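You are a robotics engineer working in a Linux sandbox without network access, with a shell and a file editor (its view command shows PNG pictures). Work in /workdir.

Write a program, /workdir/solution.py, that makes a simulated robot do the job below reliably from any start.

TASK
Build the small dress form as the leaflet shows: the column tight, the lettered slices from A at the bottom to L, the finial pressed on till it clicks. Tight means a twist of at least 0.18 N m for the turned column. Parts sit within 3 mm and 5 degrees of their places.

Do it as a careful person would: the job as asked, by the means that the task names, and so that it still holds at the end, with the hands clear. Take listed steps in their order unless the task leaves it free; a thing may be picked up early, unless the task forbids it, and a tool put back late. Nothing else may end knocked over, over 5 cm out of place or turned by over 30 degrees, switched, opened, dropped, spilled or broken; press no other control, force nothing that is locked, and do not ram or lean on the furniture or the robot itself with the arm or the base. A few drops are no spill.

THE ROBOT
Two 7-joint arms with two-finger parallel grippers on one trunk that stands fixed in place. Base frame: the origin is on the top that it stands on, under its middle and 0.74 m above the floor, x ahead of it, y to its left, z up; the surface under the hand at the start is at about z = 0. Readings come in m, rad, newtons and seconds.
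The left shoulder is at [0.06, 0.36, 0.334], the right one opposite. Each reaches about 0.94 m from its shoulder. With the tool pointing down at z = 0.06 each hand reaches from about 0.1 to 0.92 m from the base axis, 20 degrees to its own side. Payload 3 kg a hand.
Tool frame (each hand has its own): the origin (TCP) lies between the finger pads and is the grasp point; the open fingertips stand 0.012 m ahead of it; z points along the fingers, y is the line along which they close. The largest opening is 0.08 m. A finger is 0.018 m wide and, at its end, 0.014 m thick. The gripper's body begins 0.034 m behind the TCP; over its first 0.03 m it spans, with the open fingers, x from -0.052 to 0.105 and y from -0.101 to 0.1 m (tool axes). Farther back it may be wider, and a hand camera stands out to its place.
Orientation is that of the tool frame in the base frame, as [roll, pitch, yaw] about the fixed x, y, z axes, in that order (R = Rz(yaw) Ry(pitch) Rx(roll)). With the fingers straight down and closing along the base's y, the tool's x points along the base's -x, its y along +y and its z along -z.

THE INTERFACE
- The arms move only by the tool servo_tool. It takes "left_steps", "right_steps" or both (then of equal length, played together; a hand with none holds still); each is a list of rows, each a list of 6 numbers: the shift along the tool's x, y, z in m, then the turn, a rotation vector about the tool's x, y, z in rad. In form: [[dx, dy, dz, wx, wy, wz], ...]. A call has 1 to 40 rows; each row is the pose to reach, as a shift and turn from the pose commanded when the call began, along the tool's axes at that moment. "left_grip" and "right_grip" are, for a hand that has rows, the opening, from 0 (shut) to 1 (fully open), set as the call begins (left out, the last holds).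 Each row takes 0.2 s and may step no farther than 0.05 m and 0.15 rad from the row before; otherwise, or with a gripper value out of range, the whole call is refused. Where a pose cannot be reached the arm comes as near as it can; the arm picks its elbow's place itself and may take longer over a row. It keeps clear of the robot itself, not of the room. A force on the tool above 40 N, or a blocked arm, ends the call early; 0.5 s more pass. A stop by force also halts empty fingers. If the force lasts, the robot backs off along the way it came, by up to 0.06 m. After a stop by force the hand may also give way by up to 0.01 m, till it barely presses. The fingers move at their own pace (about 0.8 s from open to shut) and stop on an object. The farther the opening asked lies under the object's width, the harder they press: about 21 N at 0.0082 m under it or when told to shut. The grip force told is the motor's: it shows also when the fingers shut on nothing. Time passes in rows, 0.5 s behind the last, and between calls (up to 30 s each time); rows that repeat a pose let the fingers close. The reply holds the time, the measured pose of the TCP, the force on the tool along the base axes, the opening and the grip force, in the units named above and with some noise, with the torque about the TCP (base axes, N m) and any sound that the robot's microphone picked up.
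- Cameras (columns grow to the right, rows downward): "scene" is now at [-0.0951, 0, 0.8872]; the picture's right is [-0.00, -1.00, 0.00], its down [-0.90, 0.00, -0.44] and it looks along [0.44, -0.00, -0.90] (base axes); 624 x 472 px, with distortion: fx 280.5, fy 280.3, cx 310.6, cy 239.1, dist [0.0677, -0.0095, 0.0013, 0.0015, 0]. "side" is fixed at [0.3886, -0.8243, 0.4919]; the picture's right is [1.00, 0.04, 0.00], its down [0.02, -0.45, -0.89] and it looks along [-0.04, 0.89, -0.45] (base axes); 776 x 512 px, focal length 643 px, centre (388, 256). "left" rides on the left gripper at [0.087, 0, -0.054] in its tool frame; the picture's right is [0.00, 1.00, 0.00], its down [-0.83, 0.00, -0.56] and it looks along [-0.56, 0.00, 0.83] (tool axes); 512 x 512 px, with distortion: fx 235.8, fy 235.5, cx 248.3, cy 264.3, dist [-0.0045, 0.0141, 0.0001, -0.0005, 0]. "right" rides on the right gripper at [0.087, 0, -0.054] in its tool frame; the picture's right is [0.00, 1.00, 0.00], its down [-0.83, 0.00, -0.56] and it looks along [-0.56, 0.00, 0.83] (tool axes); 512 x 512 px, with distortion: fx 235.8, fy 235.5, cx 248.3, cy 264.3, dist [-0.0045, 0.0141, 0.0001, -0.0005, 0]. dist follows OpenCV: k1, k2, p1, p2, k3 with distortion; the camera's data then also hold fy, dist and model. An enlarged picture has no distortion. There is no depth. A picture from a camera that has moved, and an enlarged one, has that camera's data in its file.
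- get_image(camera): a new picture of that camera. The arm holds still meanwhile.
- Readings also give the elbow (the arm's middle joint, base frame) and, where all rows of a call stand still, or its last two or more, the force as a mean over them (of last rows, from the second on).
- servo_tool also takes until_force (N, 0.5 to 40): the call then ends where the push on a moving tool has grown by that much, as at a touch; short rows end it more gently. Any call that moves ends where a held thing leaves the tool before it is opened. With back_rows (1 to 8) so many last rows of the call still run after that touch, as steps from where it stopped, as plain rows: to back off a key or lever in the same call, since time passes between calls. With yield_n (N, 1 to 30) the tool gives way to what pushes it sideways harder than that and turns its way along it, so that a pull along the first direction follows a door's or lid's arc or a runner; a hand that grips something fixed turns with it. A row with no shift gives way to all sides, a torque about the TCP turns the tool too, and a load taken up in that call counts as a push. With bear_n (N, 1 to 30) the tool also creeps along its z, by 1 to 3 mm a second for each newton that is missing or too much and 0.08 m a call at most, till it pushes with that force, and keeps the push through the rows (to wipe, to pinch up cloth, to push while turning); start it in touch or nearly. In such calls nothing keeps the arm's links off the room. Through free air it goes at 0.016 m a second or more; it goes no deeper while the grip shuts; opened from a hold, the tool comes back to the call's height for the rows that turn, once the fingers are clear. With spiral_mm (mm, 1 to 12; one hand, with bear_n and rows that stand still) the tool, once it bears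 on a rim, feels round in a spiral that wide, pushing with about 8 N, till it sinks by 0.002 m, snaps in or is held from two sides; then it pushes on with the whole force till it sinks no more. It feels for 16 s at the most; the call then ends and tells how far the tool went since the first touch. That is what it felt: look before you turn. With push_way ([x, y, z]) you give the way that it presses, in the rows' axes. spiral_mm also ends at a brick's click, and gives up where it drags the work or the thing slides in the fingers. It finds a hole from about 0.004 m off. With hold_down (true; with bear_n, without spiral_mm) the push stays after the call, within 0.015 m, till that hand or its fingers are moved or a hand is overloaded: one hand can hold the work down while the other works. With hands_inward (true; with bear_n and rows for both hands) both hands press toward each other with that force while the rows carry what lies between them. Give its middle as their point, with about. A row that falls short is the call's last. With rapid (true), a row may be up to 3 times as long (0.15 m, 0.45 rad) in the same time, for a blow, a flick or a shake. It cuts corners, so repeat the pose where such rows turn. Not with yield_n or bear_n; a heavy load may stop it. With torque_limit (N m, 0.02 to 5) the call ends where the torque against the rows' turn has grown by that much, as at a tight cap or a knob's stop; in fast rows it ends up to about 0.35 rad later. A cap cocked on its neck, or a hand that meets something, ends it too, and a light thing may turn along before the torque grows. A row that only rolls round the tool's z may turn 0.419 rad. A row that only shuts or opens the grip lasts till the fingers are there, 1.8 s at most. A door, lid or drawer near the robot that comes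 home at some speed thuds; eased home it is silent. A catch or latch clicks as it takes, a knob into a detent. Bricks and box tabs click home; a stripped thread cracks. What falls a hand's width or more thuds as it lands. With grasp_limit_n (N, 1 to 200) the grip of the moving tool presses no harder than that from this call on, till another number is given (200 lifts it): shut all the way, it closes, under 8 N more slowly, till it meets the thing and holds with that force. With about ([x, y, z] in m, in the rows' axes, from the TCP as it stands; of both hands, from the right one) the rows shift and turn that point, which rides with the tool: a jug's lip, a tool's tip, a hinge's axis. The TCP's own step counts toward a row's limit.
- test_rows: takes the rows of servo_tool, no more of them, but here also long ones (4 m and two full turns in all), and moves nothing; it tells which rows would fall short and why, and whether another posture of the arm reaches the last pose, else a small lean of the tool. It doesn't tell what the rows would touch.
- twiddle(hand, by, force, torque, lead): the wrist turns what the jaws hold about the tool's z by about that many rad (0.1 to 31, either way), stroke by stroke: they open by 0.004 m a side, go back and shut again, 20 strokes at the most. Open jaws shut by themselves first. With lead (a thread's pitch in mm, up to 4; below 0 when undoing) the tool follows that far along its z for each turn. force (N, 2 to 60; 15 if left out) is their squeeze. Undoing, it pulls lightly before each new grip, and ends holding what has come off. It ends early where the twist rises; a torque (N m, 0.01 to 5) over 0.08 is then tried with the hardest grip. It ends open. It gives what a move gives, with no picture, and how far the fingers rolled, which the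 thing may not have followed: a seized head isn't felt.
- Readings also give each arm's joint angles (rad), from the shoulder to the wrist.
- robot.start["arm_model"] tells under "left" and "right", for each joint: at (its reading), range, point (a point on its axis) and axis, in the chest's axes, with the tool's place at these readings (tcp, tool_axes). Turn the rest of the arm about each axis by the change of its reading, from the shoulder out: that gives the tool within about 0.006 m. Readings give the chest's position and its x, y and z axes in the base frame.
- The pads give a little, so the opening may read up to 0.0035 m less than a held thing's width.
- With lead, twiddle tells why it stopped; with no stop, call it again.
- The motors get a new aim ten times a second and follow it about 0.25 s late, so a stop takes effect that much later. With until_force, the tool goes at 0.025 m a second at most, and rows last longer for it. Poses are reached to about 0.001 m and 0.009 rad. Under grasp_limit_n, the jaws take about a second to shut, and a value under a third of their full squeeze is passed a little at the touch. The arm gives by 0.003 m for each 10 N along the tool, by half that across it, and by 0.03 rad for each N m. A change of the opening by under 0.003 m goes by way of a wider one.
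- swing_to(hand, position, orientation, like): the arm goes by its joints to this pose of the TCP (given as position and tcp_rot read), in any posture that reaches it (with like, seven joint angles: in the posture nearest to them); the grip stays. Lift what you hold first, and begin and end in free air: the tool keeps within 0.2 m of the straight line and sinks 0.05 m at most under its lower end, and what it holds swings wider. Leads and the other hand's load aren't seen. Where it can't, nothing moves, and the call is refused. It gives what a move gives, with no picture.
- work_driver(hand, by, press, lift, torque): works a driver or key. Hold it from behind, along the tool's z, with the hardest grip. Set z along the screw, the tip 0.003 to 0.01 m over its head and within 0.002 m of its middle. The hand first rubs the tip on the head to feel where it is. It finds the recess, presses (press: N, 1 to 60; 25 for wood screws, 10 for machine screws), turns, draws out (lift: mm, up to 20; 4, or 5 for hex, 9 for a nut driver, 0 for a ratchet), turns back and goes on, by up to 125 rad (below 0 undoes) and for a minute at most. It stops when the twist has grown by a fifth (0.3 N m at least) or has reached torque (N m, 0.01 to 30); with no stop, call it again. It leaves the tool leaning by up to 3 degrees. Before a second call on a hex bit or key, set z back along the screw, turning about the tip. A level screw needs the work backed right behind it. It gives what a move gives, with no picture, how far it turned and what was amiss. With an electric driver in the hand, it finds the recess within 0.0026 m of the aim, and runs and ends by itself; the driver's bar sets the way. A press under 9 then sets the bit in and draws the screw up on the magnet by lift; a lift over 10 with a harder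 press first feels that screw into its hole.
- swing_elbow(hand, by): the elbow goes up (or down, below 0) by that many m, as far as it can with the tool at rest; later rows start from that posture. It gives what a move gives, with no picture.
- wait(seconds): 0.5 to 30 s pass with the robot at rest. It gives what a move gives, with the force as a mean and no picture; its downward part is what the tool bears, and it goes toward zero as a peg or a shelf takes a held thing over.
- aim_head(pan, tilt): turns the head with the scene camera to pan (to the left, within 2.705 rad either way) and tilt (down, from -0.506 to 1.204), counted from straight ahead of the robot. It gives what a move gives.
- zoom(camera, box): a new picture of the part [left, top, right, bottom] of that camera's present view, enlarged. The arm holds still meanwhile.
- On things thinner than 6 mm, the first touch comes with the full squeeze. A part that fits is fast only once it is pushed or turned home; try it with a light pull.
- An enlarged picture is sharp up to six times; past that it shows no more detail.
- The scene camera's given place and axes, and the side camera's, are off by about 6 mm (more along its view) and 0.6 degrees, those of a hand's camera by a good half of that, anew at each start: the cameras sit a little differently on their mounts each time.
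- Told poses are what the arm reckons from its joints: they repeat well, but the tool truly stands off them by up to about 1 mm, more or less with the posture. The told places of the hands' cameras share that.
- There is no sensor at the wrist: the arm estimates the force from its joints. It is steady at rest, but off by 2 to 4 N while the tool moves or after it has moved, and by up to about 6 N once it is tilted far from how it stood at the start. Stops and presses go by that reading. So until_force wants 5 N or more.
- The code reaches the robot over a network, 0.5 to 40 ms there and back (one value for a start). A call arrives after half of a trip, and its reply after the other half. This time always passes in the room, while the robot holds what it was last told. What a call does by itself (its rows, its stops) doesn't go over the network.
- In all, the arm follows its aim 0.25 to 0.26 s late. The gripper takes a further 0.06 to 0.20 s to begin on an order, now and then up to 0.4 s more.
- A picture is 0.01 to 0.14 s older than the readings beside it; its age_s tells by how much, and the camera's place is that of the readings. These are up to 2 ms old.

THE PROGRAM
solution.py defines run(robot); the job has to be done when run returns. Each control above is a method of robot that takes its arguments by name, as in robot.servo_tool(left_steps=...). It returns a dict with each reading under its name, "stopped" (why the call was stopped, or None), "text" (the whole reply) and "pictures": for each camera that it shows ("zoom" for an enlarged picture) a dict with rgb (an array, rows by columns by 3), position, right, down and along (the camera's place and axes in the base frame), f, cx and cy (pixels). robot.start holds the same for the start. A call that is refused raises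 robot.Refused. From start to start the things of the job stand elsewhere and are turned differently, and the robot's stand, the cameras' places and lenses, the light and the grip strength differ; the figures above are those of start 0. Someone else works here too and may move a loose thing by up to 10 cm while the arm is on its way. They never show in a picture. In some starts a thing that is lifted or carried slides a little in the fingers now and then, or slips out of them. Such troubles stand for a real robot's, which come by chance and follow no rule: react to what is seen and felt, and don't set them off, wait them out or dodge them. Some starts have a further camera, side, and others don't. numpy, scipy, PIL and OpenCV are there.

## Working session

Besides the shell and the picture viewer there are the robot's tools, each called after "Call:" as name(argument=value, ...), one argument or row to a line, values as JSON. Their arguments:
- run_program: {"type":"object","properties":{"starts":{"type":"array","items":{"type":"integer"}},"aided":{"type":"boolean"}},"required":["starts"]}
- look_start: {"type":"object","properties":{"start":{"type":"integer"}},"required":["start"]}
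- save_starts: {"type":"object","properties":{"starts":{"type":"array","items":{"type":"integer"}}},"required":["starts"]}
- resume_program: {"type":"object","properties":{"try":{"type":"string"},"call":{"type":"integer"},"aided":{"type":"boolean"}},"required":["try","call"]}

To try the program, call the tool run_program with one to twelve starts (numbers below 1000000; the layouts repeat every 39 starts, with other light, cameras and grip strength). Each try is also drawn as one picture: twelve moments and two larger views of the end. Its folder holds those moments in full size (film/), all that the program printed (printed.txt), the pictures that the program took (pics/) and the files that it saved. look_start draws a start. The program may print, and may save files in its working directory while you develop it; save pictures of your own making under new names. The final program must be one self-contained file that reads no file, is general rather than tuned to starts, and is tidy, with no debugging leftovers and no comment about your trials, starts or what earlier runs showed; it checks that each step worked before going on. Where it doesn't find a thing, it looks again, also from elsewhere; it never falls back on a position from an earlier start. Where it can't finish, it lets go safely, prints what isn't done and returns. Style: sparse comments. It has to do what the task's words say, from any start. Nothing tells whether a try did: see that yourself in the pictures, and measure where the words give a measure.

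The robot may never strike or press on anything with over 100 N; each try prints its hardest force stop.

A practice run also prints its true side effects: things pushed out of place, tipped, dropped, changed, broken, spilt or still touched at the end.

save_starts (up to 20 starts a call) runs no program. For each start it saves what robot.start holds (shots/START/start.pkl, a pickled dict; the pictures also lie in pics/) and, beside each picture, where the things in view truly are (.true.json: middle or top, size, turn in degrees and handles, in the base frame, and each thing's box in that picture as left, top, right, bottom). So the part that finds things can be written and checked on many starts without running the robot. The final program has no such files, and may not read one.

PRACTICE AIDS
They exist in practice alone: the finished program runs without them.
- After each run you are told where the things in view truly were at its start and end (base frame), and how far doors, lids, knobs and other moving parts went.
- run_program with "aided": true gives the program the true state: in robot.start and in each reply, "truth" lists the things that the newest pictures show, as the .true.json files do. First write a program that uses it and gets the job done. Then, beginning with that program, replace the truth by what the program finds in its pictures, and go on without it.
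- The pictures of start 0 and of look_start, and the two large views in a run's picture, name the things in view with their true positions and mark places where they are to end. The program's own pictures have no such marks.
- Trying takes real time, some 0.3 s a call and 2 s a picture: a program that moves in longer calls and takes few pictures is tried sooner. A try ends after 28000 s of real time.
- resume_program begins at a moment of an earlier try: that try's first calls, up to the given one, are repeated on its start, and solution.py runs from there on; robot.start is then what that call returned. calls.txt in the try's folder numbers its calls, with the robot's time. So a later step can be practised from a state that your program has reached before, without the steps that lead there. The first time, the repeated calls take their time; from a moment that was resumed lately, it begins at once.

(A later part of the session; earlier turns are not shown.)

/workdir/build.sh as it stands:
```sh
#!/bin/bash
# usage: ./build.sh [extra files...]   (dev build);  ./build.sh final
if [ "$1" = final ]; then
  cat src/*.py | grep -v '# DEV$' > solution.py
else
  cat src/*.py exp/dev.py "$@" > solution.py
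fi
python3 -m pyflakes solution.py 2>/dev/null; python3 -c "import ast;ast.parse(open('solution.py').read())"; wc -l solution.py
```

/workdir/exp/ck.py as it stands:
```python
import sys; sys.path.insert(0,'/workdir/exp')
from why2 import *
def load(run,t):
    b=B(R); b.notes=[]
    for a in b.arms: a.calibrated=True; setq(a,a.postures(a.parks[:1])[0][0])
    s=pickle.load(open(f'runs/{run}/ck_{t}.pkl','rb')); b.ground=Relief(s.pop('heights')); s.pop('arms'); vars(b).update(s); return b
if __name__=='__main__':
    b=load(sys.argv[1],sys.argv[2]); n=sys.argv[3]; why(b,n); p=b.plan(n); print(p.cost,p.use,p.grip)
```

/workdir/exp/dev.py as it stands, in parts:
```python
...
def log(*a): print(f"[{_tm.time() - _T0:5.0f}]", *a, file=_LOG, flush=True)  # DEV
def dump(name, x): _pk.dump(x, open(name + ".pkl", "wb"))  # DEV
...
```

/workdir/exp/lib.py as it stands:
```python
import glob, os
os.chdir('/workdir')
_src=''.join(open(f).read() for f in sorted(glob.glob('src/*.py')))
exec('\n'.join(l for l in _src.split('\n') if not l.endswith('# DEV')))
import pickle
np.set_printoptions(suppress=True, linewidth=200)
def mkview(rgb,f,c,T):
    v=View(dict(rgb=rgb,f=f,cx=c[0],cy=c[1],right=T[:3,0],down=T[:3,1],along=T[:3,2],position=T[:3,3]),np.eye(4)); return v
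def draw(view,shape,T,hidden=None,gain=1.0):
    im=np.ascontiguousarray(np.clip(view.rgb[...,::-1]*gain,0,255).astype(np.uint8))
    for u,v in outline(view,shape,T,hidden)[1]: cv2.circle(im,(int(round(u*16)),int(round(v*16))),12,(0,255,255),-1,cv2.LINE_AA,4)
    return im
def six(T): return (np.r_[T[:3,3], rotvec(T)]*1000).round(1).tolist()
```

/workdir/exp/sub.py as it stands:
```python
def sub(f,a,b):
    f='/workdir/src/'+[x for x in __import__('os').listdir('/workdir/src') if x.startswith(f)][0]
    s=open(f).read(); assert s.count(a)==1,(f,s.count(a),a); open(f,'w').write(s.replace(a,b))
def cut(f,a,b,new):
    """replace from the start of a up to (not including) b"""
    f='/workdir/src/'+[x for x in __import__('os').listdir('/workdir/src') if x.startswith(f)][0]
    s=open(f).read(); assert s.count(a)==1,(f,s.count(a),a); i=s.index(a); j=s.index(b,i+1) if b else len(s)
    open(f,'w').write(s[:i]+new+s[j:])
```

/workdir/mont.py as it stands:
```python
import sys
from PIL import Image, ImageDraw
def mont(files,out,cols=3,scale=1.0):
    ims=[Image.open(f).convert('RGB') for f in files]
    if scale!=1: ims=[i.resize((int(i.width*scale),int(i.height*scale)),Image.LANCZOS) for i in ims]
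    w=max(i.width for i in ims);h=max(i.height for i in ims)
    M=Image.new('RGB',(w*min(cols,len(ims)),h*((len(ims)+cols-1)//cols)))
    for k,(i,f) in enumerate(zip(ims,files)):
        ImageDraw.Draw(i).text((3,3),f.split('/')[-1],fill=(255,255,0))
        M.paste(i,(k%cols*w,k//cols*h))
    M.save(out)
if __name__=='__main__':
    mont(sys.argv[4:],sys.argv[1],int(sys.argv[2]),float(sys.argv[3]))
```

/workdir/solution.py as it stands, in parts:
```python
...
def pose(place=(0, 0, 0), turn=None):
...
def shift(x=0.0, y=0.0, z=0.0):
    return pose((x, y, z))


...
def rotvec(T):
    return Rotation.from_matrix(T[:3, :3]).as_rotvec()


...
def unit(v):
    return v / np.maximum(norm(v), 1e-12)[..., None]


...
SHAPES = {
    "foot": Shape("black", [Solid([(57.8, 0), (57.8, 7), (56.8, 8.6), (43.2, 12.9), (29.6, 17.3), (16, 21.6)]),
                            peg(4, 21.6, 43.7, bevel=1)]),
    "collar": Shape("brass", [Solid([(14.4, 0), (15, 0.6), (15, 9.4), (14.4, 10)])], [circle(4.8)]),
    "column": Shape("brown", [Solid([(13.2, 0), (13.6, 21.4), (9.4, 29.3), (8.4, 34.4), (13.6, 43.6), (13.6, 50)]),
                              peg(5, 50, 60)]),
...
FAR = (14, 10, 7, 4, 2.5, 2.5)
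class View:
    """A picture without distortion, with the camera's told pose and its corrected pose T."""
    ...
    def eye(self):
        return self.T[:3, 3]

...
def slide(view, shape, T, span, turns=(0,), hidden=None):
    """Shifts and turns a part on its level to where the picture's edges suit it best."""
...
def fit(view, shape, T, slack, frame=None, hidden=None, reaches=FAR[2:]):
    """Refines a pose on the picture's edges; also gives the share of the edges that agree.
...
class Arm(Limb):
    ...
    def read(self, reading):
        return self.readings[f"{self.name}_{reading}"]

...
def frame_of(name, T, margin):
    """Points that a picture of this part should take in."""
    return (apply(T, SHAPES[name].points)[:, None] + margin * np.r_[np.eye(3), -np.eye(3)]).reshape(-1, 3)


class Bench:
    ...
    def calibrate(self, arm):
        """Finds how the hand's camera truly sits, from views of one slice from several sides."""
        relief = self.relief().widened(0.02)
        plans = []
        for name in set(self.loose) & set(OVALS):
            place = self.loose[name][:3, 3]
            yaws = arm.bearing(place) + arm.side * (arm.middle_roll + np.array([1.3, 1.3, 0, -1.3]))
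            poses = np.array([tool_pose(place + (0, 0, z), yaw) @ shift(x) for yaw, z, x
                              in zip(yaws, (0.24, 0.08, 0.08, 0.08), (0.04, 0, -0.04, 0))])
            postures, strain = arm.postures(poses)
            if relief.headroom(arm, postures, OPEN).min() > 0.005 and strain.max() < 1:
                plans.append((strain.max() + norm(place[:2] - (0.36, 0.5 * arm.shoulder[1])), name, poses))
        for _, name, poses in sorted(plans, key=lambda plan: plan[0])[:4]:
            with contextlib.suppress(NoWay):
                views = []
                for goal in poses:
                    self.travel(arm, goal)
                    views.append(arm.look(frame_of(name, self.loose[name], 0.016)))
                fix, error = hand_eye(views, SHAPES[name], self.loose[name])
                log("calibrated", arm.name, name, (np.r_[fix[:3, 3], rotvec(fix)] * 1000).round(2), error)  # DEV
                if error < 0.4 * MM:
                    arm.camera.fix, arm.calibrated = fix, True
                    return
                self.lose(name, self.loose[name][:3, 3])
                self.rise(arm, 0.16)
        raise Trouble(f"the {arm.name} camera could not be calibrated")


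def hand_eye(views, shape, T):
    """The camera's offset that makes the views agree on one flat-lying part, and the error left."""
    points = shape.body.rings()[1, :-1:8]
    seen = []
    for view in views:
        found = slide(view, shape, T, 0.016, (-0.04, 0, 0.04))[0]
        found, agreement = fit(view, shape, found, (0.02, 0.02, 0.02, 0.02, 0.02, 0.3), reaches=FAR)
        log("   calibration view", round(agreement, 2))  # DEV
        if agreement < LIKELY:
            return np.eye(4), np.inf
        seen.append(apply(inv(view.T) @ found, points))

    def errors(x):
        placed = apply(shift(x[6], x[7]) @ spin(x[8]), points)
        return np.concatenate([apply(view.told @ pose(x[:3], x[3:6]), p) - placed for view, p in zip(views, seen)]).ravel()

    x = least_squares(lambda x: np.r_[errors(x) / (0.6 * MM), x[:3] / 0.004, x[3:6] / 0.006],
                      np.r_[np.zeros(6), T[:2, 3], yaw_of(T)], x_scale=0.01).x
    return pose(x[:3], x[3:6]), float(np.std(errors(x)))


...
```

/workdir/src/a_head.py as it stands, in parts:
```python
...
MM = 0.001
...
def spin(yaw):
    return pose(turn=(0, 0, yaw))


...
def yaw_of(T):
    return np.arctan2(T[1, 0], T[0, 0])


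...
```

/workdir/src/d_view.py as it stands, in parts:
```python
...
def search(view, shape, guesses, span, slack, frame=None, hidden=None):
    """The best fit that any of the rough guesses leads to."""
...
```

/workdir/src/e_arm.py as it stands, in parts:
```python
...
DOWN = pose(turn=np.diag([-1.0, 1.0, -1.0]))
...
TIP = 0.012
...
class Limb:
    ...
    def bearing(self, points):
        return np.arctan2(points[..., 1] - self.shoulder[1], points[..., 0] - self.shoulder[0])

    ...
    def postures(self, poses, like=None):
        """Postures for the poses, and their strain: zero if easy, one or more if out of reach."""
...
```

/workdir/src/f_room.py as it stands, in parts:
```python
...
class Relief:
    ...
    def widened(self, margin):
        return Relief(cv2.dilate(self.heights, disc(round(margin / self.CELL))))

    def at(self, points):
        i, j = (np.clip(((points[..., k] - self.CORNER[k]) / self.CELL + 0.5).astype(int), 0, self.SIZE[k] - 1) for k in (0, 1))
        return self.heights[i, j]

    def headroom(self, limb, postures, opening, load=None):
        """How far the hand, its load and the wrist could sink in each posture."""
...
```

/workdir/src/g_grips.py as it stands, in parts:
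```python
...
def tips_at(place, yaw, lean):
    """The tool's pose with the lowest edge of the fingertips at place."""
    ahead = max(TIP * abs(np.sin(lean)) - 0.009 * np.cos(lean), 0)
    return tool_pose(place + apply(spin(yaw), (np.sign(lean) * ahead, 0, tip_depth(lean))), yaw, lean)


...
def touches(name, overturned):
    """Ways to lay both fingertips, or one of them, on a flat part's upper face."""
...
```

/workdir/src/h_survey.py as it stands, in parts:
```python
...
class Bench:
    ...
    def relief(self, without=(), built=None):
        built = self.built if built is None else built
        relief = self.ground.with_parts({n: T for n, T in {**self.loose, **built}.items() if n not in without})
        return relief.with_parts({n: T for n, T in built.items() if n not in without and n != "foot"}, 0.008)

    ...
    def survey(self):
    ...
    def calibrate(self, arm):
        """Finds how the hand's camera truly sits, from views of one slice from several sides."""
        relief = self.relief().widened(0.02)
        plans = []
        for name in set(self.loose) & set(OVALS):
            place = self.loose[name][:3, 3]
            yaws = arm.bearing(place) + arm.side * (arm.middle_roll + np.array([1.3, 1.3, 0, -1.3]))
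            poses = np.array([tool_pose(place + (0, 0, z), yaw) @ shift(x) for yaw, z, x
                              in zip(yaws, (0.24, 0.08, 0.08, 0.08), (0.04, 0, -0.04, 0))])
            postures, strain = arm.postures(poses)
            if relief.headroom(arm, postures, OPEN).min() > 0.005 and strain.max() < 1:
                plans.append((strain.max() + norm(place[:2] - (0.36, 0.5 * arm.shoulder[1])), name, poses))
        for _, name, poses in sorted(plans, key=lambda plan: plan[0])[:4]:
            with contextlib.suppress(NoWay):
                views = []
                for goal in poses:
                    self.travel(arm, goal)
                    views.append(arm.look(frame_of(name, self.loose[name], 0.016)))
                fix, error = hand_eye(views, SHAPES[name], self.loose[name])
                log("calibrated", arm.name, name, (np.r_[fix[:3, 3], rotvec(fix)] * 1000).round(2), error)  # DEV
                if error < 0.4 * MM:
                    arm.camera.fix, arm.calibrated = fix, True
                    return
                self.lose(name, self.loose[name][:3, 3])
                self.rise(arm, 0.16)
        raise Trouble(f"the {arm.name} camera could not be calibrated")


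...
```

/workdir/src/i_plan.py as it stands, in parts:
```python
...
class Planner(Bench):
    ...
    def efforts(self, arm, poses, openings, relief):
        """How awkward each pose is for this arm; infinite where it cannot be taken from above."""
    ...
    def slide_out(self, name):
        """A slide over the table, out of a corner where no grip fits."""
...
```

```bash
cd /workdir && python3 exp/ck.py 033_start93 644.0 ring; python3 exp/ck.py 033_start96 651.6 finial; grep -E "PLAN ring|TROUBLE" runs/018_start15/log.txt | cut -c1-150; grep -E "measure [0-9]+ ring" runs/018_start15/log.txt | head -1 | cut -c1-150; grep -E "PLAN finial" runs/022_start57/log.txt
```

```text
[ 0.6657176   0.29774648 -0.00039647]
{'ring': array([0., 0.])}
left w27 z0.016 lean -0.70 yaw -0.50 s 0.92 0.73 room 0.272 keepout -0.370 at [ 0.032 -0.102 -0.13 ] op 0.041 all -0.137 floor -0.137 at [-0.01  -0.048 -0.01 ] [0.644 0.256 0.03 ]
left w27 z0.016 lean -0.50 yaw -0.50 s 0.09 0.07 room 0.287 keepout -0.381 at [ 0.112 -0.015 -0.082] op 0.041 all -0.152 floor -0.152 at [-0.01  -0.048 -0.01 ] [0.647 0.254 0.03 ]
left w27 z0.016 lean -0.40 yaw -0.50 s 0.03 0.01 room 0.303 keepout -0.383 at [ 0.112 -0.015 -0.082] op 0.041 all -0.153 floor -0.153 at [-0.01  -0.048 -0.01 ] [0.648 0.253 0.029]
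left w27 z0.015 lean -0.20 yaw -0.50 s 0.02 0.04 room 0.339 keepout -0.391 at [ 0.112 -0.015 -0.082] op 0.041 all -0.162 floor -0.162 at [-0.01  -0.048 -0.01 ] [0.65  0.252 0.027]
left w27 z0.016 lean 0.60 yaw 2.65 s 0.89 0.88 room 0.276 keepout -0.379 at [-0.032  0.102 -0.13 ] op 0.041 all -0.165 floor -0.165 at [ 0.1    0.015 -0.045] [0.709 0.257 0.11 ]
left w27 z0.016 lean 0.60 yaw 3.04 s 0.84 0.63 room 0.301 keepout -0.407 at [-0.032  0.007 -0.13 ] op 0.041 all -0.180 floor -0.180 at [ 0.01   0.048 -0.01 ] [0.664 0.25  0.03 ]
left w27 z0.016 lean -0.50 yaw -0.10 s 0.36 0.14 room 0.311 keepout -0.374 at [ 0.112 -0.005 -0.082] op 0.041 all -0.180 floor -0.180 at [-0.01  -0.048 -0.01 ] [0.665 0.25  0.03 ]
left w27 z0.016 lean -0.40 yaw -0.10 s 0.00 0.00 room 0.321 keepout -0.377 at [ 0.112  0.005 -0.082] op 0.041 all -0.188 floor -0.188 at [-0.01  -0.048 -0.01 ] [0.667 0.25  0.029]
inf None None
[ 0.48444782 -0.42550694 -0.00049692]
{'finial': array([0., 0.])}
right w17 z0.014 lean 0.00 yaw -0.15 s 0.00 0.00 room 0.223 keepout -0.221 at [ 0.112 -0.015 -0.082] op 0.073 all 0.002 floor 0.002 at [-0.009 -0.051  0.012] [ 0.489 -0.457  0.002]
right w17 z0.014 lean 0.00 yaw -1.72 s 0.00 0.00 room 0.223 keepout -0.225 at [ 0.    -0.102 -0.07 ] op 0.031 all 0.002 floor 0.002 at [-0.009 -0.03   0.012] [ 0.453 -0.43   0.002]
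right w17 z0.014 lean 0.00 yaw -2.12 s 0.97 0.97 room 0.223 keepout -0.221 at [-0.032 -0.102 -0.13 ] op 0.031 all 0.002 floor 0.002 at [-0.009 -0.03   0.012] [ 0.454 -0.418  0.002]
right w17 z0.014 lean 0.00 yaw -2.90 s 0.85 0.85 room 0.215 keepout -0.263 at [-0.054 -0.018 -0.082] op 0.073 all 0.002 floor 0.002 at [-0.009 -0.051  0.012] [ 0.459 -0.358  0.002]
right w17 z0.014 lean 0.00 yaw -2.90 s 0.97 0.97 room 0.223 keepout -0.268 at [-0.032 -0.102 -0.13 ] op 0.031 all 0.002 floor 0.002 at [-0.009 -0.03   0.012] [ 0.469 -0.398  0.002]
right w17 z0.014 lean 0.00 yaw 0.24 s 0.00 0.00 room 0.215 keepout -0.215 at [ 0.112  0.015 -0.082] op 0.073 all 0.002 floor 0.002 at [-0.009 -0.051  0.012] [ 0.5   -0.453  0.002]
right w17 z0.014 lean 0.00 yaw 0.24 s 0.00 0.00 room 0.223 keepout -0.225 at [ 0.112  0.015 -0.082] op 0.031 all 0.002 floor 0.002 at [-0.009 -0.03   0.012] [ 0.5   -0.453  0.002]
right w17 z0.014 lean 0.00 yaw 1.42 s 0.00 0.00 room 0.223 keepout -0.225 at [ 0.     0.102 -0.07 ] op 0.031 all 0.002 floor 0.002 at [-0.009 -0.03   0.012] [ 0.515 -0.421  0.002]
1.0049161433019538 2 Grip(tool=array([[-0.98006658,  0.        , -0.19866933,  0.        ],
       [ 0.        ,  1.        ,  0.        ,  0.        ],
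       [ 0.19866933,  0.        , -0.98006658,  0.01554882],
       [ 0.        ,  0.        ,  0.        ,  1.        ]]), width=0.017, opening=0.031, cost=0.4, use=2)
[  676] TROUBLE Lost H has moved or fallen
[  929] PLAN ring left 9.3 grip 1.8 lean 0.6 use 0 [619.9, 315.6, -0.3] yaw -6.0 up [0.0, 0.0, 1.0]
[  961] PLAN ring left 2.1 grip 0 lean 0.0 use 2 [391.9, 38.4, 271.6] yaw -45.9 up [0.0, 0.0, 1.0]
[  943]    measure 108 ring 0.82 [665.9, 297.8, -0.1] yaw -6.0 up [0.003, -0.003, 1.0] moved [-0.3, 1.3, 0.2, 2.4, 2.9, -0.0] TRUE []
[ 1227] PLAN finial right 1.6 grip 0.8 lean 0.4 use 2 [354.7, -47.8, 279.9] yaw 45.8 up [0.0, 0.0, 1.0]
```

```bash
cd /workdir && grep -E "calibrat|missing|refused|replan" runs/033_start96/log.txt | head -20 | cut -c1-200;  sed -n 25,60p runs/033_start96/log.txt | cut -c1-200; grep -c calibrated runs/03[013]_start*/log.txt | grep -v ":2"
```

```text
[   51]    calibration view 0.84
[   51]    calibration view 0.79
[   51]    calibration view 0.78
[   51]    calibration view 0.82
[   51] calibrated left A [-0.79  1.2  -5.88 -1.94 -1.57  1.48] 0.00027233727708865426
[   61]    calibration view 0.73
[   61]    calibration view 0.71
[   61]    calibration view 0.19
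[   61] calibrated right J [0. 0. 0. 0. 0. 0.] inf
[   61]    missing J
[   74]    calibration view 0.79
[   74]    calibration view 0.79
[   74]    calibration view 0.19
[   74] calibrated right I [0. 0. 0. 0. 0. 0.] inf
[   74]    missing I
[   84]    calibration view 0.82
[   84]    calibration view 0.74
[   85]    calibration view 0.16
[   85] calibrated right A [0. 0. 0. 0. 0. 0.] inf
[   85]    missing A
[   28]    patch black 9783 [ 0.353 -0.041] {'foot': 0.51}
[   29]    patch brass 774 [0.264 0.559] {'collar': 0.32}
[   33]   14.4 l swing [420.7, 534.0, 403.9] yaw 0.45 gap 80.0 F [-1.5, -1.7, 0.5] M [-0.438, -0.497, -0.01, 2.382, -0.003, 1.255, 0.003]
[   34]   16.1 r swing [419.6, -344.4, 440.3] yaw -0.00 gap 80.0 F [2.4, -0.1, -1.3] M [0.031, -0.358, 0.005, 2.124, 0.01, 1.773, 0.035]
[   38]    patch brass 1156 [ 0.296 -0.557] {'collar': 0.33}
[   38]    patch black 10078 [ 0.348 -0.041] {'foot': 0.72}
[   39]    patch tan 360 [0.128 0.087] {'finial': 0.16, 'column': 0.13, 'neck': 0.09}
[   41] found {'J': 0.79, 'F': 0.8, 'finial': 0.73, 'H': 0.87, 'B': 0.83, 'D': 0.85, 'L': 0.85, 'hip': 0.69, 'G': 0.83, 'foot': 0.72, 'K': 0.82, 'collar': 0.66, 'column': 0.71, 'I': 0.79, 'A': 0.78, '
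[   43]   19.9 l swing [367.3, 94.7, 234.1] yaw -0.15 gap 80.0 F [-0.6, -1.3, -0.8] M [0.686, -0.279, 0.028, 2.653, 0.005, 0.77, 0.564]
[   44]   21.5 l swing [407.0, 88.7, 74.8] yaw -0.14 gap 80.0 F [-0.3, -0.5, 0.6] M [0.644, 0.239, 0.017, 2.587, -0.019, 0.316, 0.532]
[   47]   24.0 l swing [411.7, 48.8, 74.6] yaw -1.45 gap 80.0 F [-0.6, -0.1, -0.4] M [0.689, 0.293, 0.03, 2.492, -0.026, 0.354, -0.71]
[   49]   26.6 l swing [406.5, 89.0, 74.7] yaw -2.75 gap 80.0 F [0.3, 0.5, 0.9] M [0.595, 0.239, 0.059, 2.587, -0.054, 0.318, -2.044]
[   51]    calibration view 0.84
[   51]    calibration view 0.79
[   51]    calibration view 0.78
[   51]    calibration view 0.82
[   51] calibrated left A [-0.79  1.2  -5.88 -1.94 -1.57  1.48] 0.00027233727708865426
[   53]   28.9 r swing [357.9, -317.2, 231.6] yaw -0.44 gap 80.0 F [2.6, 1.6, -1.2] M [0.133, -0.654, 0.014, 2.96, 0.005, 0.834, 0.576]
[   55]   30.9 r swing [394.7, -334.1, 72.1] yaw -0.43 gap 80.0 F [0.0, 1.2, -0.3] M [0.087, 0.065, -0.012, 2.911, -0.017, 0.168, 0.527]
[   57]   33.3 r swing [420.4, -304.1, 71.9] yaw 0.86 gap 80.0 F [0.9, -0.4, -1.8] M [0.15, 0.117, 0.005, 2.82, 0.005, 0.206, -0.714]
[   60]   36.0 r swing [394.4, -334.1, 71.3] yaw 2.16 gap 80.0 F [2.2, 1.4, -0.5] M [0.019, 0.068, 0.051, 2.911, -0.035, 0.164, -2.059]
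[   61]    calibration view 0.73
[   61]    calibration view 0.71
[   61]    calibration view 0.19
[   61] calibrated right J [0. 0. 0. 0. 0. 0.] inf
[   61]    missing J
[   62]   37.2 r servo [393.8, -333.8, 172.3] yaw 2.16 gap 80.0 F [3.7, 1.6, -0.2] M [0.035, -0.344, 0.052, 2.92, 0.028, 0.564, -2.101]
[   64]   40.8 l swing [420.5, 534.3, 404.5] yaw 0.45 gap 80.0 F [-0.1, 0.6, -0.1] M [-0.433, -0.499, -0.016, 2.384, -0.007, 1.255, 0.01]
[   66]   45.1 r swing [285.2, 63.2, 233.7] yaw 0.52 gap 80.0 F [1.6, 0.9, -1.8] M [0.981, -0.063, 0.101, 2.419, 0.012, 0.789, 0.55]
[   68]   46.6 r swing [319.8, 83.7, 74.0] yaw 0.52 gap 80.0 F [1.4, 0.2, 0.0] M [1.044, 0.377, -0.002, 2.34, 0.005, 0.426, 0.51]
[   70]   49.1 r swing [309.8, 121.7, 74.2] yaw 1.82 gap 80.0 F [-0.7, 1.0, -0.4] M [1.063, 0.433, 0.028, 2.238, -0.019, 0.475, -0.717]
[   73]   51.7 r swing [319.7, 82.6, 74.0] yaw 3.13 gap 80.0 F [2.7, 2.1, -0.6] M [1.021, 0.377, 0.017, 2.344, -0.01, 0.422, -2.079]
[   74]    calibration view 0.79
[   74]    calibration view 0.79
[   74]    calibration view 0.19
[   74] calibrated right I [0. 0. 0. 0. 0. 0.] inf
runs/031_start78/log.txt:3
runs/031_start80/log.txt:3
runs/031_start83/log.txt:3
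runs/033_start96/log.txt:5
```

```bash
cd /workdir && for r in 78 80 83; do grep -E "calibrat" runs/031_start$r/log.txt | sed -E 's/^\[ *[0-9]+\] +//; s/calibration view //' | tr '\n' ' '; echo; done; grep -h "calibrated" runs/03[013]_start*/log.txt | grep -v inf | awk '{print $NF}' | sort -g | tail -5; ls runs/033_start96/pics | head -60 | tr '\n' ' '; cat runs/033_start96/pics/$(ls runs/033_start96/pics | grep json | sed -n 30p)
```

```text
0.81 0.05 calibrated left K [0. 0. 0. 0. 0. 0.] inf 0.76 0.74 0.74 0.72 calibrated left I [-1.13 -1.84 -3.09 -0.81  0.07 -1.65] 0.00012652891804180189 0.82 0.73 0.83 0.74 calibrated right D [ 2.68 -0.8  -2.54 -1.17 -1.22 -0.71] 0.00016636740116169547 
0.78 0.71 0.74 0.71 calibrated left G [ 2.32 -2.99 -2.16 -0.02  0.57  1.37] 0.00016063415920855288 0.77 0.25 calibrated right J [0. 0. 0. 0. 0. 0.] inf 0.7 0.43 0.69 0.61 calibrated right F [ 3.11 -3.96  9.45 -1.47  5.18  0.98] 0.0002924341040489404 
0.8 0.8 0.01 calibrated left I [0. 0. 0. 0. 0. 0.] inf 0.81 0.77 0.79 0.75 calibrated left A [ 3.28 -0.6  -1.91 -1.55  4.03  3.34] 0.00016617600505936902 0.8 0.75 0.77 0.73 calibrated right D [-3.05  2.51 -4.1   4.8   6.38  0.64] 0.00014815300741991949 
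0.0002442189671317076
0.0002489984417954814
0.00027233727708865426
0.0002924341040489404
0.00029912984323764413
000_left.json 000_left.png 000_right.json 000_right.png 000_scene.json 000_scene.png 000_side.json 000_side.png 003_zoom.json 003_zoom.png 006_zoom.json 006_zoom.png 007_zoom.json 007_zoom.png 008_zoom.json 008_zoom.png 010_zoom.json 010_zoom.png 011_zoom.json 011_zoom.png 012_zoom.json 012_zoom.png 013_zoom.json 013_zoom.png 014_zoom.json 014_zoom.png 015_zoom.json 015_zoom.png 018_zoom.json 018_zoom.png 019_zoom.json 019_zoom.png 020_zoom.json 020_zoom.png 024_zoom.json 024_zoom.png 025_zoom.json 025_zoom.png 026_zoom.json 026_zoom.png 027_zoom.json 027_zoom.png 029_zoom.json 029_zoom.png 032_zoom.json 032_zoom.png 034_zoom.json 034_zoom.png 037_zoom.json 037_zoom.png 039_zoom.json 039_zoom.png 041_zoom.json 041_zoom.png 044_zoom.json 044_zoom.png 046_zoom.json 046_zoom.png 051_zoom.json 051_zoom.png {"position": [0.2101, 0.0199, 0.2873], "right": [-0.4999, 0.866, -0.0002], "down": [0.7179, 0.4145, 0.5593], "along": [0.4845, 0.2795, -0.829], "f": 1241.0, "cx": 254.6, "cy": 508.1, "age_s": 0.1}
```

```bash
cd /workdir && sed -n 27,75p runs/033_start96/calls.txt | tr '\n' ';'; python3 mont.py /tmp/m.png 4 0.6 runs/033_start96/pics/0{39,41,44,46,51,53,56,58}_zoom.png
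```

```text
27 21.5 s swing_to;28 21.5 s zoom;29 24.0 s swing_to;30 24.0 s zoom;31 26.6 s swing_to;32 26.6 s zoom;33 28.9 s swing_to;34 28.9 s zoom;35 30.9 s swing_to;36 30.9 s zoom;37 33.3 s swing_to;38 33.3 s zoom;39 36.0 s swing_to;40 36.0 s zoom;41 37.2 s servo_tool;42 40.8 s swing_to;43 45.1 s swing_to;44 45.1 s zoom;45 46.6 s swing_to;46 46.6 s zoom;47 49.1 s swing_to;48 49.1 s zoom;49 51.7 s swing_to;50 51.7 s zoom;51 53.1 s servo_tool;52 57.4 s swing_to;53 57.4 s zoom;54 58.8 s swing_to;55 58.9 s zoom;56 61.3 s swing_to;57 61.3 s zoom;58 63.9 s swing_to;59 64.0 s zoom;60 65.2 s servo_tool;61 69.6 s swing_to;62 69.6 s zoom;63 71.6 s swing_to;64 71.6 s zoom;65 74.0 s swing_to;66 74.1 s zoom;67 76.7 s swing_to;68 76.7 s zoom;69 78.0 s servo_tool;70 83.3 s swing_to;71 83.3 s zoom;72 83.5 s zoom;73 85.8 s swing_to;74 88.2 s swing_to;75 88.2 s zoom;Traceback (most recent call last):
  File "/workdir/mont.py", line 13, in <module>
    mont(sys.argv[4:],sys.argv[1],int(sys.argv[2]),float(sys.argv[3]))
    ~~~~^^^^^^^^^^^^^^^^^^^^^^^^^^^^^^^^^^^^^^^^^^^^^^^^^^^^^^^^^^^^^^
  File "/workdir/mont.py", line 4, in mont
    ims=[Image.open(f).convert('RGB') for f in files]
         ~~~~~~~~~~^^^
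    fp = builtins.open(filename, "rb")
FileNotFoundError: [Errno 2] No such file or directory: 'runs/033_start96/pics/053_zoom.png'
```

View /tmp/m.png

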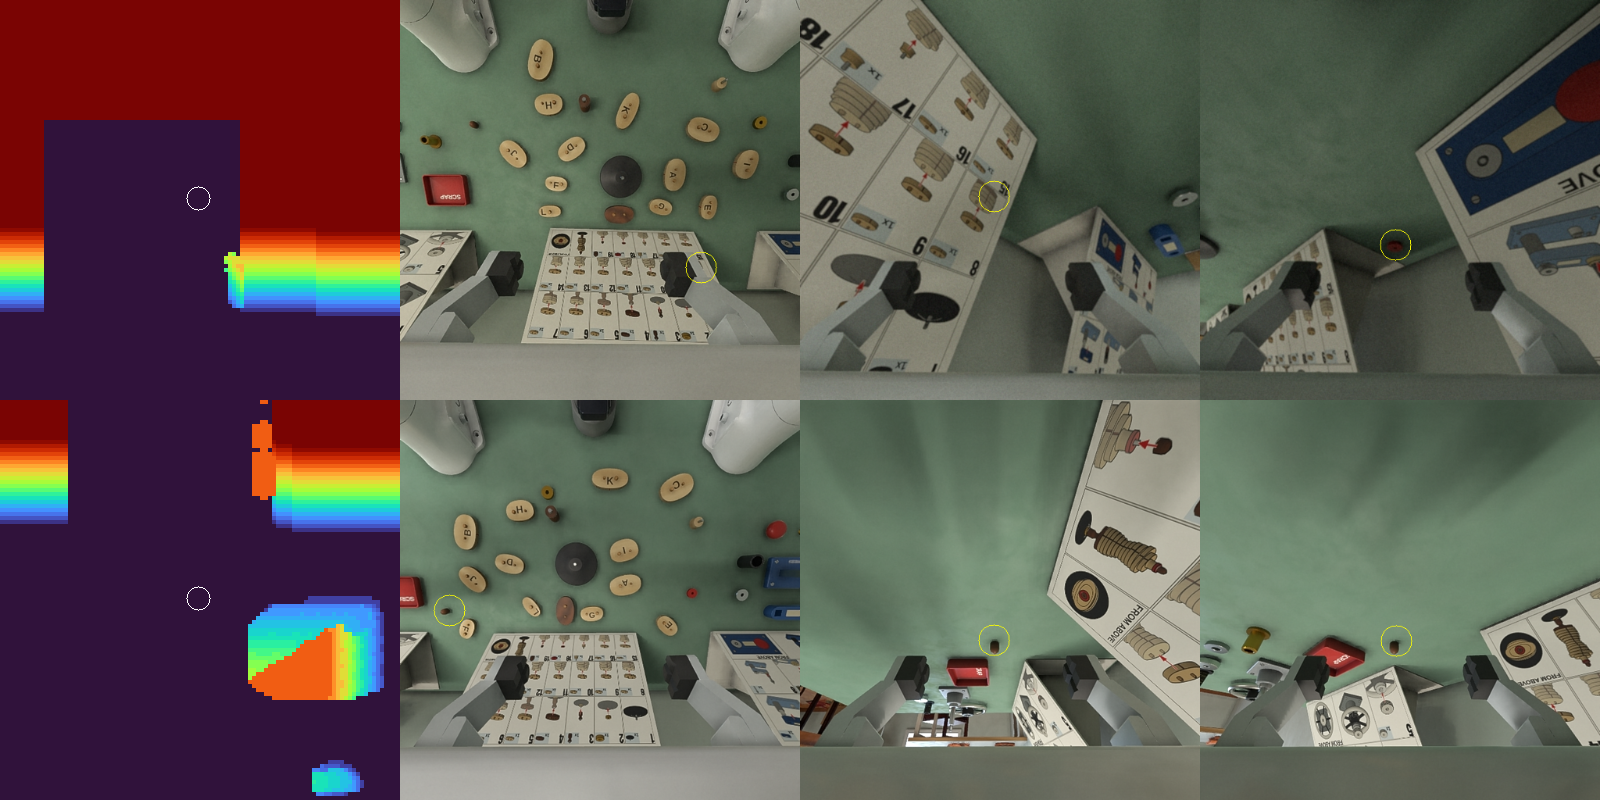

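```bash
cd /workdir && cat > exp/calsets.py <<'EOF'
import glob, re, json, pickle, numpy as np
from PIL import Image
sets=[]
for run in sorted(glob.glob('runs/03[013]_start*')):
    calls=[l.split() for l in open(run+'/calls.txt')]
    zooms=[float(c[1]) for c in calls if c[3]=='zoom']
    pics=sorted(glob.glob(run+'/pics/*_zoom.png'),key=lambda f:int(f.split('/')[-1].split('_')[0]))
    sv=pickle.load(open(run+'/survey.pkl','rb'))
    t=None; patches={}
    for l in open(run+'/log.txt'):
        m=re.match(r'\[ *\d+\] +([\d.]+) [lr] ',l)
        if m: t=float(m[1])
        m=re.search(r'calibrated (\w+) (\w+) ',l)
        if m:
            k=max(i for i,z in enumerate(zooms) if z<t+0.25)
            if k>=len(pics): continue
            sets.append(dict(run=run,arm=m[1],name=m[2],files=pics[k-3:k+1],T=sv['loose'].get(m[2]),ok='inf' not in l,offset=np.mean(sv['offsets'][m[1]=='right'],0)))
    for s in sets:
        if s['run']==run and s['T'] is None:
            for f in sorted(glob.glob(run+'/ck_*'),key=lambda f:float(f.split('ck_')[1][:-4])):
                T=pickle.load(open(f,'rb'))['loose'].get(s['name'])
                if T is not None: s['T']=T; break
pickle.dump(sets,open('tmp/calsets.pkl','wb')); print(len(sets))
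for s in sets:
    if not s['ok']: print(s['run'],s['arm'],s['name'],*s['files'])
EOF
python3 exp/calsets.py > /tmp/cs.txt; head -1 /tmp/cs.txt; cut -d' ' -f1-3 /tmp/cs.txt | tail -n +2; python3 mont.py /tmp/m2.png 8 0.4 $(tail -n +2 /tmp/cs.txt | cut -d' ' -f4- | head -4)
```

```text
78
runs/031_start78 left K
runs/031_start80 right J
runs/031_start83 left I
runs/033_start96 right J
runs/033_start96 right I
runs/033_start96 right A
runs/033_start96 right D
```

View /tmp/m2.png

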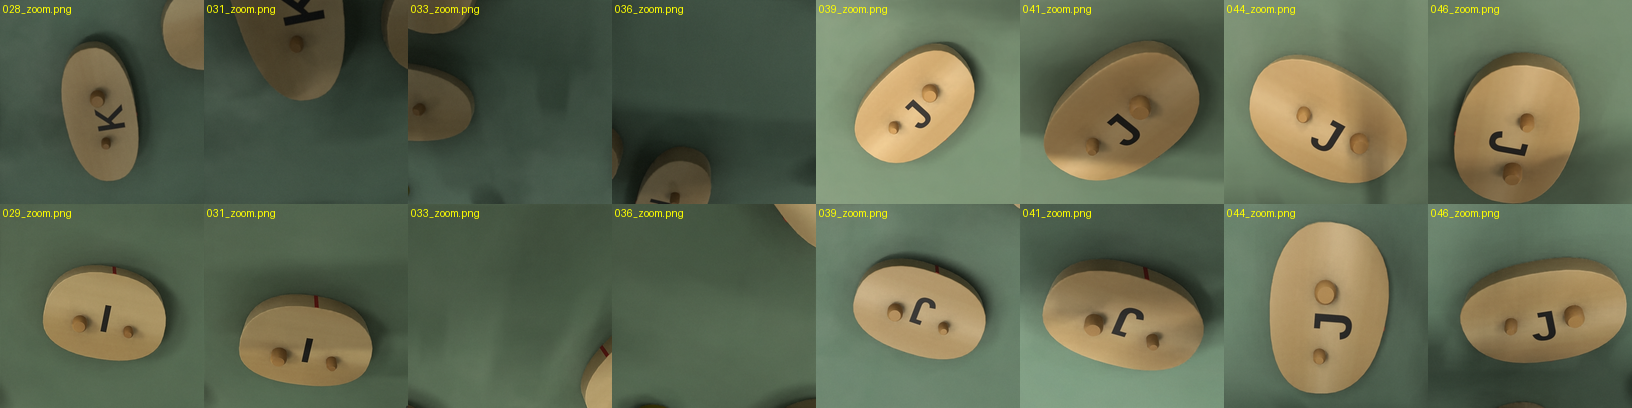

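```bash
cd /workdir && cat > /tmp/e.py <<'EOF'
exec(open('/workdir/exp/sub.py').read())
sub('h', '''        found = slide(view, shape, T, 0.016, (-0.04, 0, 0.04))[0]
        found, agreement = fit(view, shape, found, (0.02, 0.02, 0.02, 0.02, 0.02, 0.3), reaches=FAR)
''', '''        guesses = [pose(nearer * unit(view.eye - T[:3, 3])) @ T for nearer in np.linspace(-0.018, 0.018, 7)]
        found, agreement = search(view, shape, guesses, 0.018, (0.02, 0.02, 0.02, 0.02, 0.02, 0.3))
''')
sub('h', 'frame_of(name, self.loose[name], 0.016)', 'frame_of(name, self.loose[name], 0.02)')
EOF
python3 /tmp/e.py; ./build.sh final; cp solution.py tmp/sol.py; cat > exp/caltest.py <<'EOF'
import sys; sys.path.insert(0,'/workdir/tmp')
import os; os.environ['OMP_NUM_THREADS']='1'; os.environ['OPENBLAS_NUM_THREADS']='1'
from sol import *
import pickle, json
from PIL import Image
from multiprocessing import Pool
cv2.setNumThreads(1)
sets=pickle.load(open('tmp/calsets.pkl','rb'))
def one(k):
    s=sets[k]; rng=np.random.default_rng(k); out=[]
    for extra in (0,1):
        E=pose(extra*rng.normal(0,1,3)*(0.002,0.002,0.004),extra*rng.normal(0,0.003,3))
        views=[]
        for f in s['files']:
            p=json.load(open(f[:-3]+'json')); p['rgb']=np.array(Image.open(f).convert('RGB'))
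            v=View(p,np.eye(4)); v.told=pose(-s['offset'])@v.told@E; v.T=v.told; views.append(v)
        fix,err=hand_eye(views,SHAPES[s['name']],shift(*rng.normal(0,0.004,2))@s['T'])
        fix=E@fix
        out.append((np.r_[fix[:3,3],rotvec(fix)]*1000,err*1000))
    return out
with Pool(os.cpu_count()) as p:
    for s,o in zip(sets,p.map(one,range(len(sets)))):
        if not s['ok'] or max(o[0][1],o[1][1])>0.26: print(s['run'],s['arm'],s['name'],o[0][0].round(1),round(o[0][1],2),(o[1][0]-o[0][0]).round(1),round(o[1][1],2))
EOF
time python3 exp/caltest.py
```

```text
2000 solution.py
runs/030_start74 left I [ 1.9 -2.1  1.6 -0.8 -3.8  0.5] 0.3 [-0.   0.1  0.   0.3  0.2 -0.5] 0.3
runs/031_start78 left K [0. 0. 0. 0. 0. 0.] inf [ 0.2  2.  -0.   1.2  1.5  0.3] inf
runs/031_start80 right J [ 3.4 -3.7  9.8  0.4  4.8 -0.5] 0.22 [-0.1 -0.   0.  -0.   0.4 -1.7] 0.22
runs/031_start83 left I [0. 0. 0. 0. 0. 0.] inf [-0.  -1.7  3.5  2.3  0.2  3.4] inf
runs/033_start96 left A [-0.8  1.2 -5.9 -1.9 -1.8  1.7] 0.26 [ 0.  -0.  -0.  -0.1 -0.1  0.8] 0.27
runs/033_start96 right J [-2.8  1.2  5.3 -0.7 -6.2  0.3] 0.14 [ 0.1  0.  -0.   0.3 -0.3 -0.1] 0.14
runs/033_start96 right I [-3.4  1.4  5.4 -1.  -3.3  1. ] 0.28 [ 0.   0.  -0.   0.  -0.3  0.7] 0.28
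runs/033_start96 right A [-2.6  1.4  5.4  0.6 -6.7 -0.2] 0.16 [ 0.  -0.   0.  -0.2 -0.2  0.8] 0.16
runs/033_start96 right D [-2.8  1.4  5.3 -0.3 -5.9 -2.5] 0.14 [ 0.1 -0.  -0.  -0.2 -0.8  2.4] 0.14
real	1m37.144s
user	3m10.281s
sys	0m1.505s
```

```bash
cd /workdir && cat > /tmp/e.py <<'EOF'
exec(open('/workdir/exp/sub.py').read())
sub('h', 'if error < 0.4 * MM:', 'if error < 0.5 * MM:')
EOF
python3 /tmp/e.py; ./build.sh; sed -n 1,200p exp/mock.py; cat > /tmp/w.py <<'EOF'
import sys; sys.path.insert(0,'/workdir/exp')
from ck import *
for t in ('627.7','644.0'):
    b=load('033_start93',t); n='ring'; p=b.loose[n][:3,3]; print(p)
    print([ (round(y,3),round(float(b.ground.at(np.array([0.666,y]))),3)) for y in np.arange(0.24,0.28,0.004)])
    print([ (round(x,3),round(float(b.ground.at(np.array([x,0.33]))),3)) for x in np.arange(0.73,0.77,0.004)])
    print([ (round(y,3),round(float(b.ground.at(np.array([0.666,y]))),3)) for y in np.arange(0.43,0.47,0.004)])
    T=b.loose[n]=pose(p)@spin(b.arms[0].bearing(p)); arm=b.arms[0]
    gs=touches(n,False); P=np.array([T@g.tool for g in gs]); q,s=arm.postures(P)
    for m in (0,0.004):
        rel=b.relief([n]).widened(m)
        print(m,[(round(yaw_of(P[k]@DOWN),2),round(np.arcsin(P[k,2,0]),2),g.opening,round(s[k],2)) for k,g in enumerate(gs) if s[k]<1.3 and rel.headroom(arm,q[k:k+1],g.opening)[0]>=0])
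    print(b.slide_out(n).cost)
EOF
python3 /tmp/w.py
```

```text
2061 solution.py
exec(open('/workdir/exp/lib.py').read())
import sys, json, time, re
from multiprocessing import Pool
class R:
    start=pickle.load(open('shots/0/start.pkl','rb'))
    class Refused(Exception): pass
def setq(arm,q):
    T=arm.links(q[None])[0,6]
    arm.readings[arm.name+'_position']=T[:3,3]; arm.readings[arm.name+'_tcp_rot']=Rotation.from_matrix(T[:3,:3]).as_euler('xyz'); arm.readings[arm.name+'_joint angles']=q; arm.aim=T
def follow(self,poses,opening=None,**o):
    if opening is not None: self.readings[self.name+'_finger_gap']=opening or B.width
    if 'torque_limit' in o: poses=poses[:1]
    for T in poses[::max(1,len(poses)//6)]+poses[-1:]:
        q,s=self.postures([T],self.posture)
        if s[0]>1.25: break
        setq(self,q[0])
    self.sounds.add('snap'); return dict(stopped=None,text='')
Arm.follow=follow
def swing(self,goal,q): B.swung+=abs(q-self.posture).max()/0.7; setq(self,q)
Arm.swing=swing
class B(Builder):
    width=0; swung=0
    def measure(self,arm,name,guesses,*a,**k): return (self.built[name] if name in self.built else guesses[0]),0.8
    def pick(self,arm,name,grip): B.width=grip.width; super().pick(arm,name,grip)
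    def find(self,name): self.loose[name]=shift(*self.missing.pop(name)[:2])@spin(yaw_of(self.last))
    def look_around(self,p): self.notes.append('LOOK')
    def carry_out(self,p):
        name=p.name; self.last=p.target
        if p.cost>1.5 or p.use<2: self.notes.append(f"{name} {p.arm.name[0]}{p.cost:.1f}/{tilt_of(self.loose[name]@p.grip.tool@DOWN):.1f}"+["D","*",""][p.use])
        super().carry_out(p)
    def step(self,name):
        try: super().step(name)
        except Trouble as t: self.notes.append(f"[{name}: {t}]"); raise
def layout(k,seed=0):
    b=B(R); b.notes=[]; rng=np.random.default_rng(k+100*seed)
    for a in b.arms: a.calibrated=True; setq(a,a.postures(a.parks[:1])[0][0])
    real=[f for f in sorted(glob.glob('runs/*/survey.pkl')) if int(re.search(r'start(\d+)',f)[1])%39==k and int(f[5:8])>=11]
    if real:
        s=pickle.load(open(real[-1],'rb')); b.loose=dict(s['loose'])
        b.ground=Relief.from_views([(mkview(*v),b.loose) for v in s['views']],b.arms)
    else:
        things=max((json.load(open(f)) for f in glob.glob(f'shots/{k}/pics/*.true.json')),key=lambda t:len(str(t)))
        things=things if isinstance(things,list) else things['things']
        for t in things:
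            n={'form foot':'foot','column collar':'collar','hip plate':'hip','form neck':'neck'}.get(t['name'])
            if n is None: n=[x for x in SLICES if x not in b.loose][0]
            b.loose[n]=shift(*t['centre'][:2])@spin(np.radians(t['yaw']))
        x=Relief.cells()[...,0]; last=max(apply(T,SHAPES[n].points)[:,0].max() for n,T in b.loose.items())+0.015
        b.ground=Relief(np.maximum(Relief.robot_itself(b.arms),np.where(x>last+0.14,2,np.clip((x-last)*1.75,0,0.275))))
    def free(n,p): return b.relief([n]).widened(SHAPES[n].radius+0.004).at(p)==0 and p[0]>0.09
    for n in SHAPES:
        while n not in b.loose:
            p=np.r_[rng.uniform(0.1,0.55),b.loose['foot'][1,3]+rng.uniform(-.45,.45),0]
            if free(n,p): b.loose[n]=pose(p)@spin(rng.uniform(0,7))
    if seed:
        for n in ORDER:
            for _ in range(9):
                p=b.loose[n][:3,3]+np.r_[rng.uniform(-.08,.08,2),0]
                if free(n,p): b.loose[n]=pose(p)@spin(rng.uniform(0,7)); break
    b.built={'foot':level(b.loose.pop('foot'))}
    return b,bool(real)
def one(a):
    k,seed=a; t=time.time(); B.swung=0
    try: b,real=layout(k,seed)
    except KeyError as e: return f'{k} no {e}'
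    try: b.assemble(); res='ok'
    except Trouble as e:
        n=[n for n in ORDER if n not in b.built]
        res='FAIL '+(f"{n[0]} {b.loose[n[0]][:2,3].round(3)} {np.degrees(yaw_of(b.loose[n[0]])):.0f} foot {b.built['foot'][:2,3].round(3)}" if n and n[0] in b.loose else str(e))
    return f"{k}{'r'*real} {res} sw{B.swung:.0f} "+' '.join(f"{n}{f'x{c}'*(c>1)}" for n,c in Counter(b.notes).items())[:230]
if __name__=='__main__':
    seed=int(sys.argv[1]); ks=[int(a) for a in sys.argv[2:]] or range(39)
    with Pool(os.cpu_count()) as p:
        for r in p.imap(one,[(k,seed) for k in ks]):
            if '[' in r or 'ok' not in r or os.environ.get('V'): print(r,flush=True)
[ 0.6657176   0.29774648 -0.00039647]
[(0.24, 0.21), (0.244, 0.21), (0.248, 0.21), (0.252, 0.21), (0.256, 0.0), (0.26, 0.0), (0.264, 0.0), (0.268, 0.0), (0.272, 0.0), (0.276, 0.0), (0.28, 0.0)]
[(0.73, 0.0), (0.734, 0.0), (0.738, 0.0), (0.742, 2.0), (0.746, 2.0), (0.75, 2.0), (0.754, 2.0), (0.758, 2.0), (0.762, 2.0), (0.766, 2.0), (0.77, 2.0)]
[(0.43, 0.0), (0.434, 0.0), (0.438, 0.0), (0.442, 0.0), (0.446, 0.0), (0.45, 0.21), (0.454, 0.217), (0.458, 0.217), (0.462, 0.217), (0.466, 0.217)]
0 [(-1.67, -0.4, 0.08, 0.19), (-1.67, -0.4, 0.08, 0.19)]
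0.004 [(-1.67, -0.4, 0.08, 0.19)]
inf
[ 0.6657176   0.29774648 -0.00039647]
[(0.24, 0.21), (0.244, 0.21), (0.248, 0.21), (0.252, 0.21), (0.256, 0.0), (0.26, 0.0), (0.264, 0.0), (0.268, 0.0), (0.272, 0.0), (0.276, 0.0), (0.28, 0.0)]
[(0.73, 0.0), (0.734, 0.0), (0.738, 0.0), (0.742, 2.0), (0.746, 2.0), (0.75, 2.0), (0.754, 2.0), (0.758, 2.0), (0.762, 2.0), (0.766, 2.0), (0.77, 2.0)]
[(0.43, 0.0), (0.434, 0.0), (0.438, 0.0), (0.442, 0.0), (0.446, 0.0), (0.45, 0.21), (0.454, 0.21), (0.458, 0.21), (0.462, 0.21), (0.466, 0.21)]
0 [(-1.67, -0.4, 0.08, 0.19), (-1.67, -0.4, 0.08, 0.19)]
0.004 [(-1.67, -0.4, 0.08, 0.19)]
inf
```

```bash
cd /workdir && cat > /tmp/w.py <<'EOF'
import sys; sys.path.insert(0,'/workdir/exp')
from ck import *
b=load('033_start93','644.0'); n='ring'; p=b.loose[n][:3,3]
T=b.loose[n]=pose(p)@spin(b.arms[0].bearing(p)); arm=b.arms[0]; rel=b.relief([n])
for roll in (0,0.15,0.3,0.45):
  for opening in (0.08,0):
    out=[]
    for yaw in np.arange(-np.pi,np.pi,np.pi/16):
        for lean in np.arange(-0.7,1.01,0.1):
            for side in (1,-1):
                P=tips_at(p+(0,0,0.008),yaw,lean)@shift(z=TIP)@pose(turn=(-side*roll,0,0))@shift(y=side*(opening/2+0.006),z=-TIP)
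                out.append((P,(round(yaw,2),round(lean,1),side)))
    c=b.efforts(arm,[o[0] for o in out],opening,rel)
    c2=b.efforts(arm,[shift(-0.03,0.01)@o[0] for o in out],opening,rel)
    print(roll,opening,np.isfinite(c).sum(),[(o[1],round(a,1),round(d,1)) for o,a,d in zip(out,c,c2) if np.isfinite(a)][:14])
EOF
python3 /tmp/w.py
```

```text
0 0.08 2 [((-1.77, -0.4, -1), 1.3, inf), ((-1.57, -0.5, -1), 1.8, 2.0)]
0 0 0 []
0.15 0.08 1 [((-1.37, -0.5, -1), 1.7, 1.2)]
0.15 0 0 []
0.3 0.08 0 []
0.3 0 0 []
0.45 0.08 0 []
0.45 0 0 []
```

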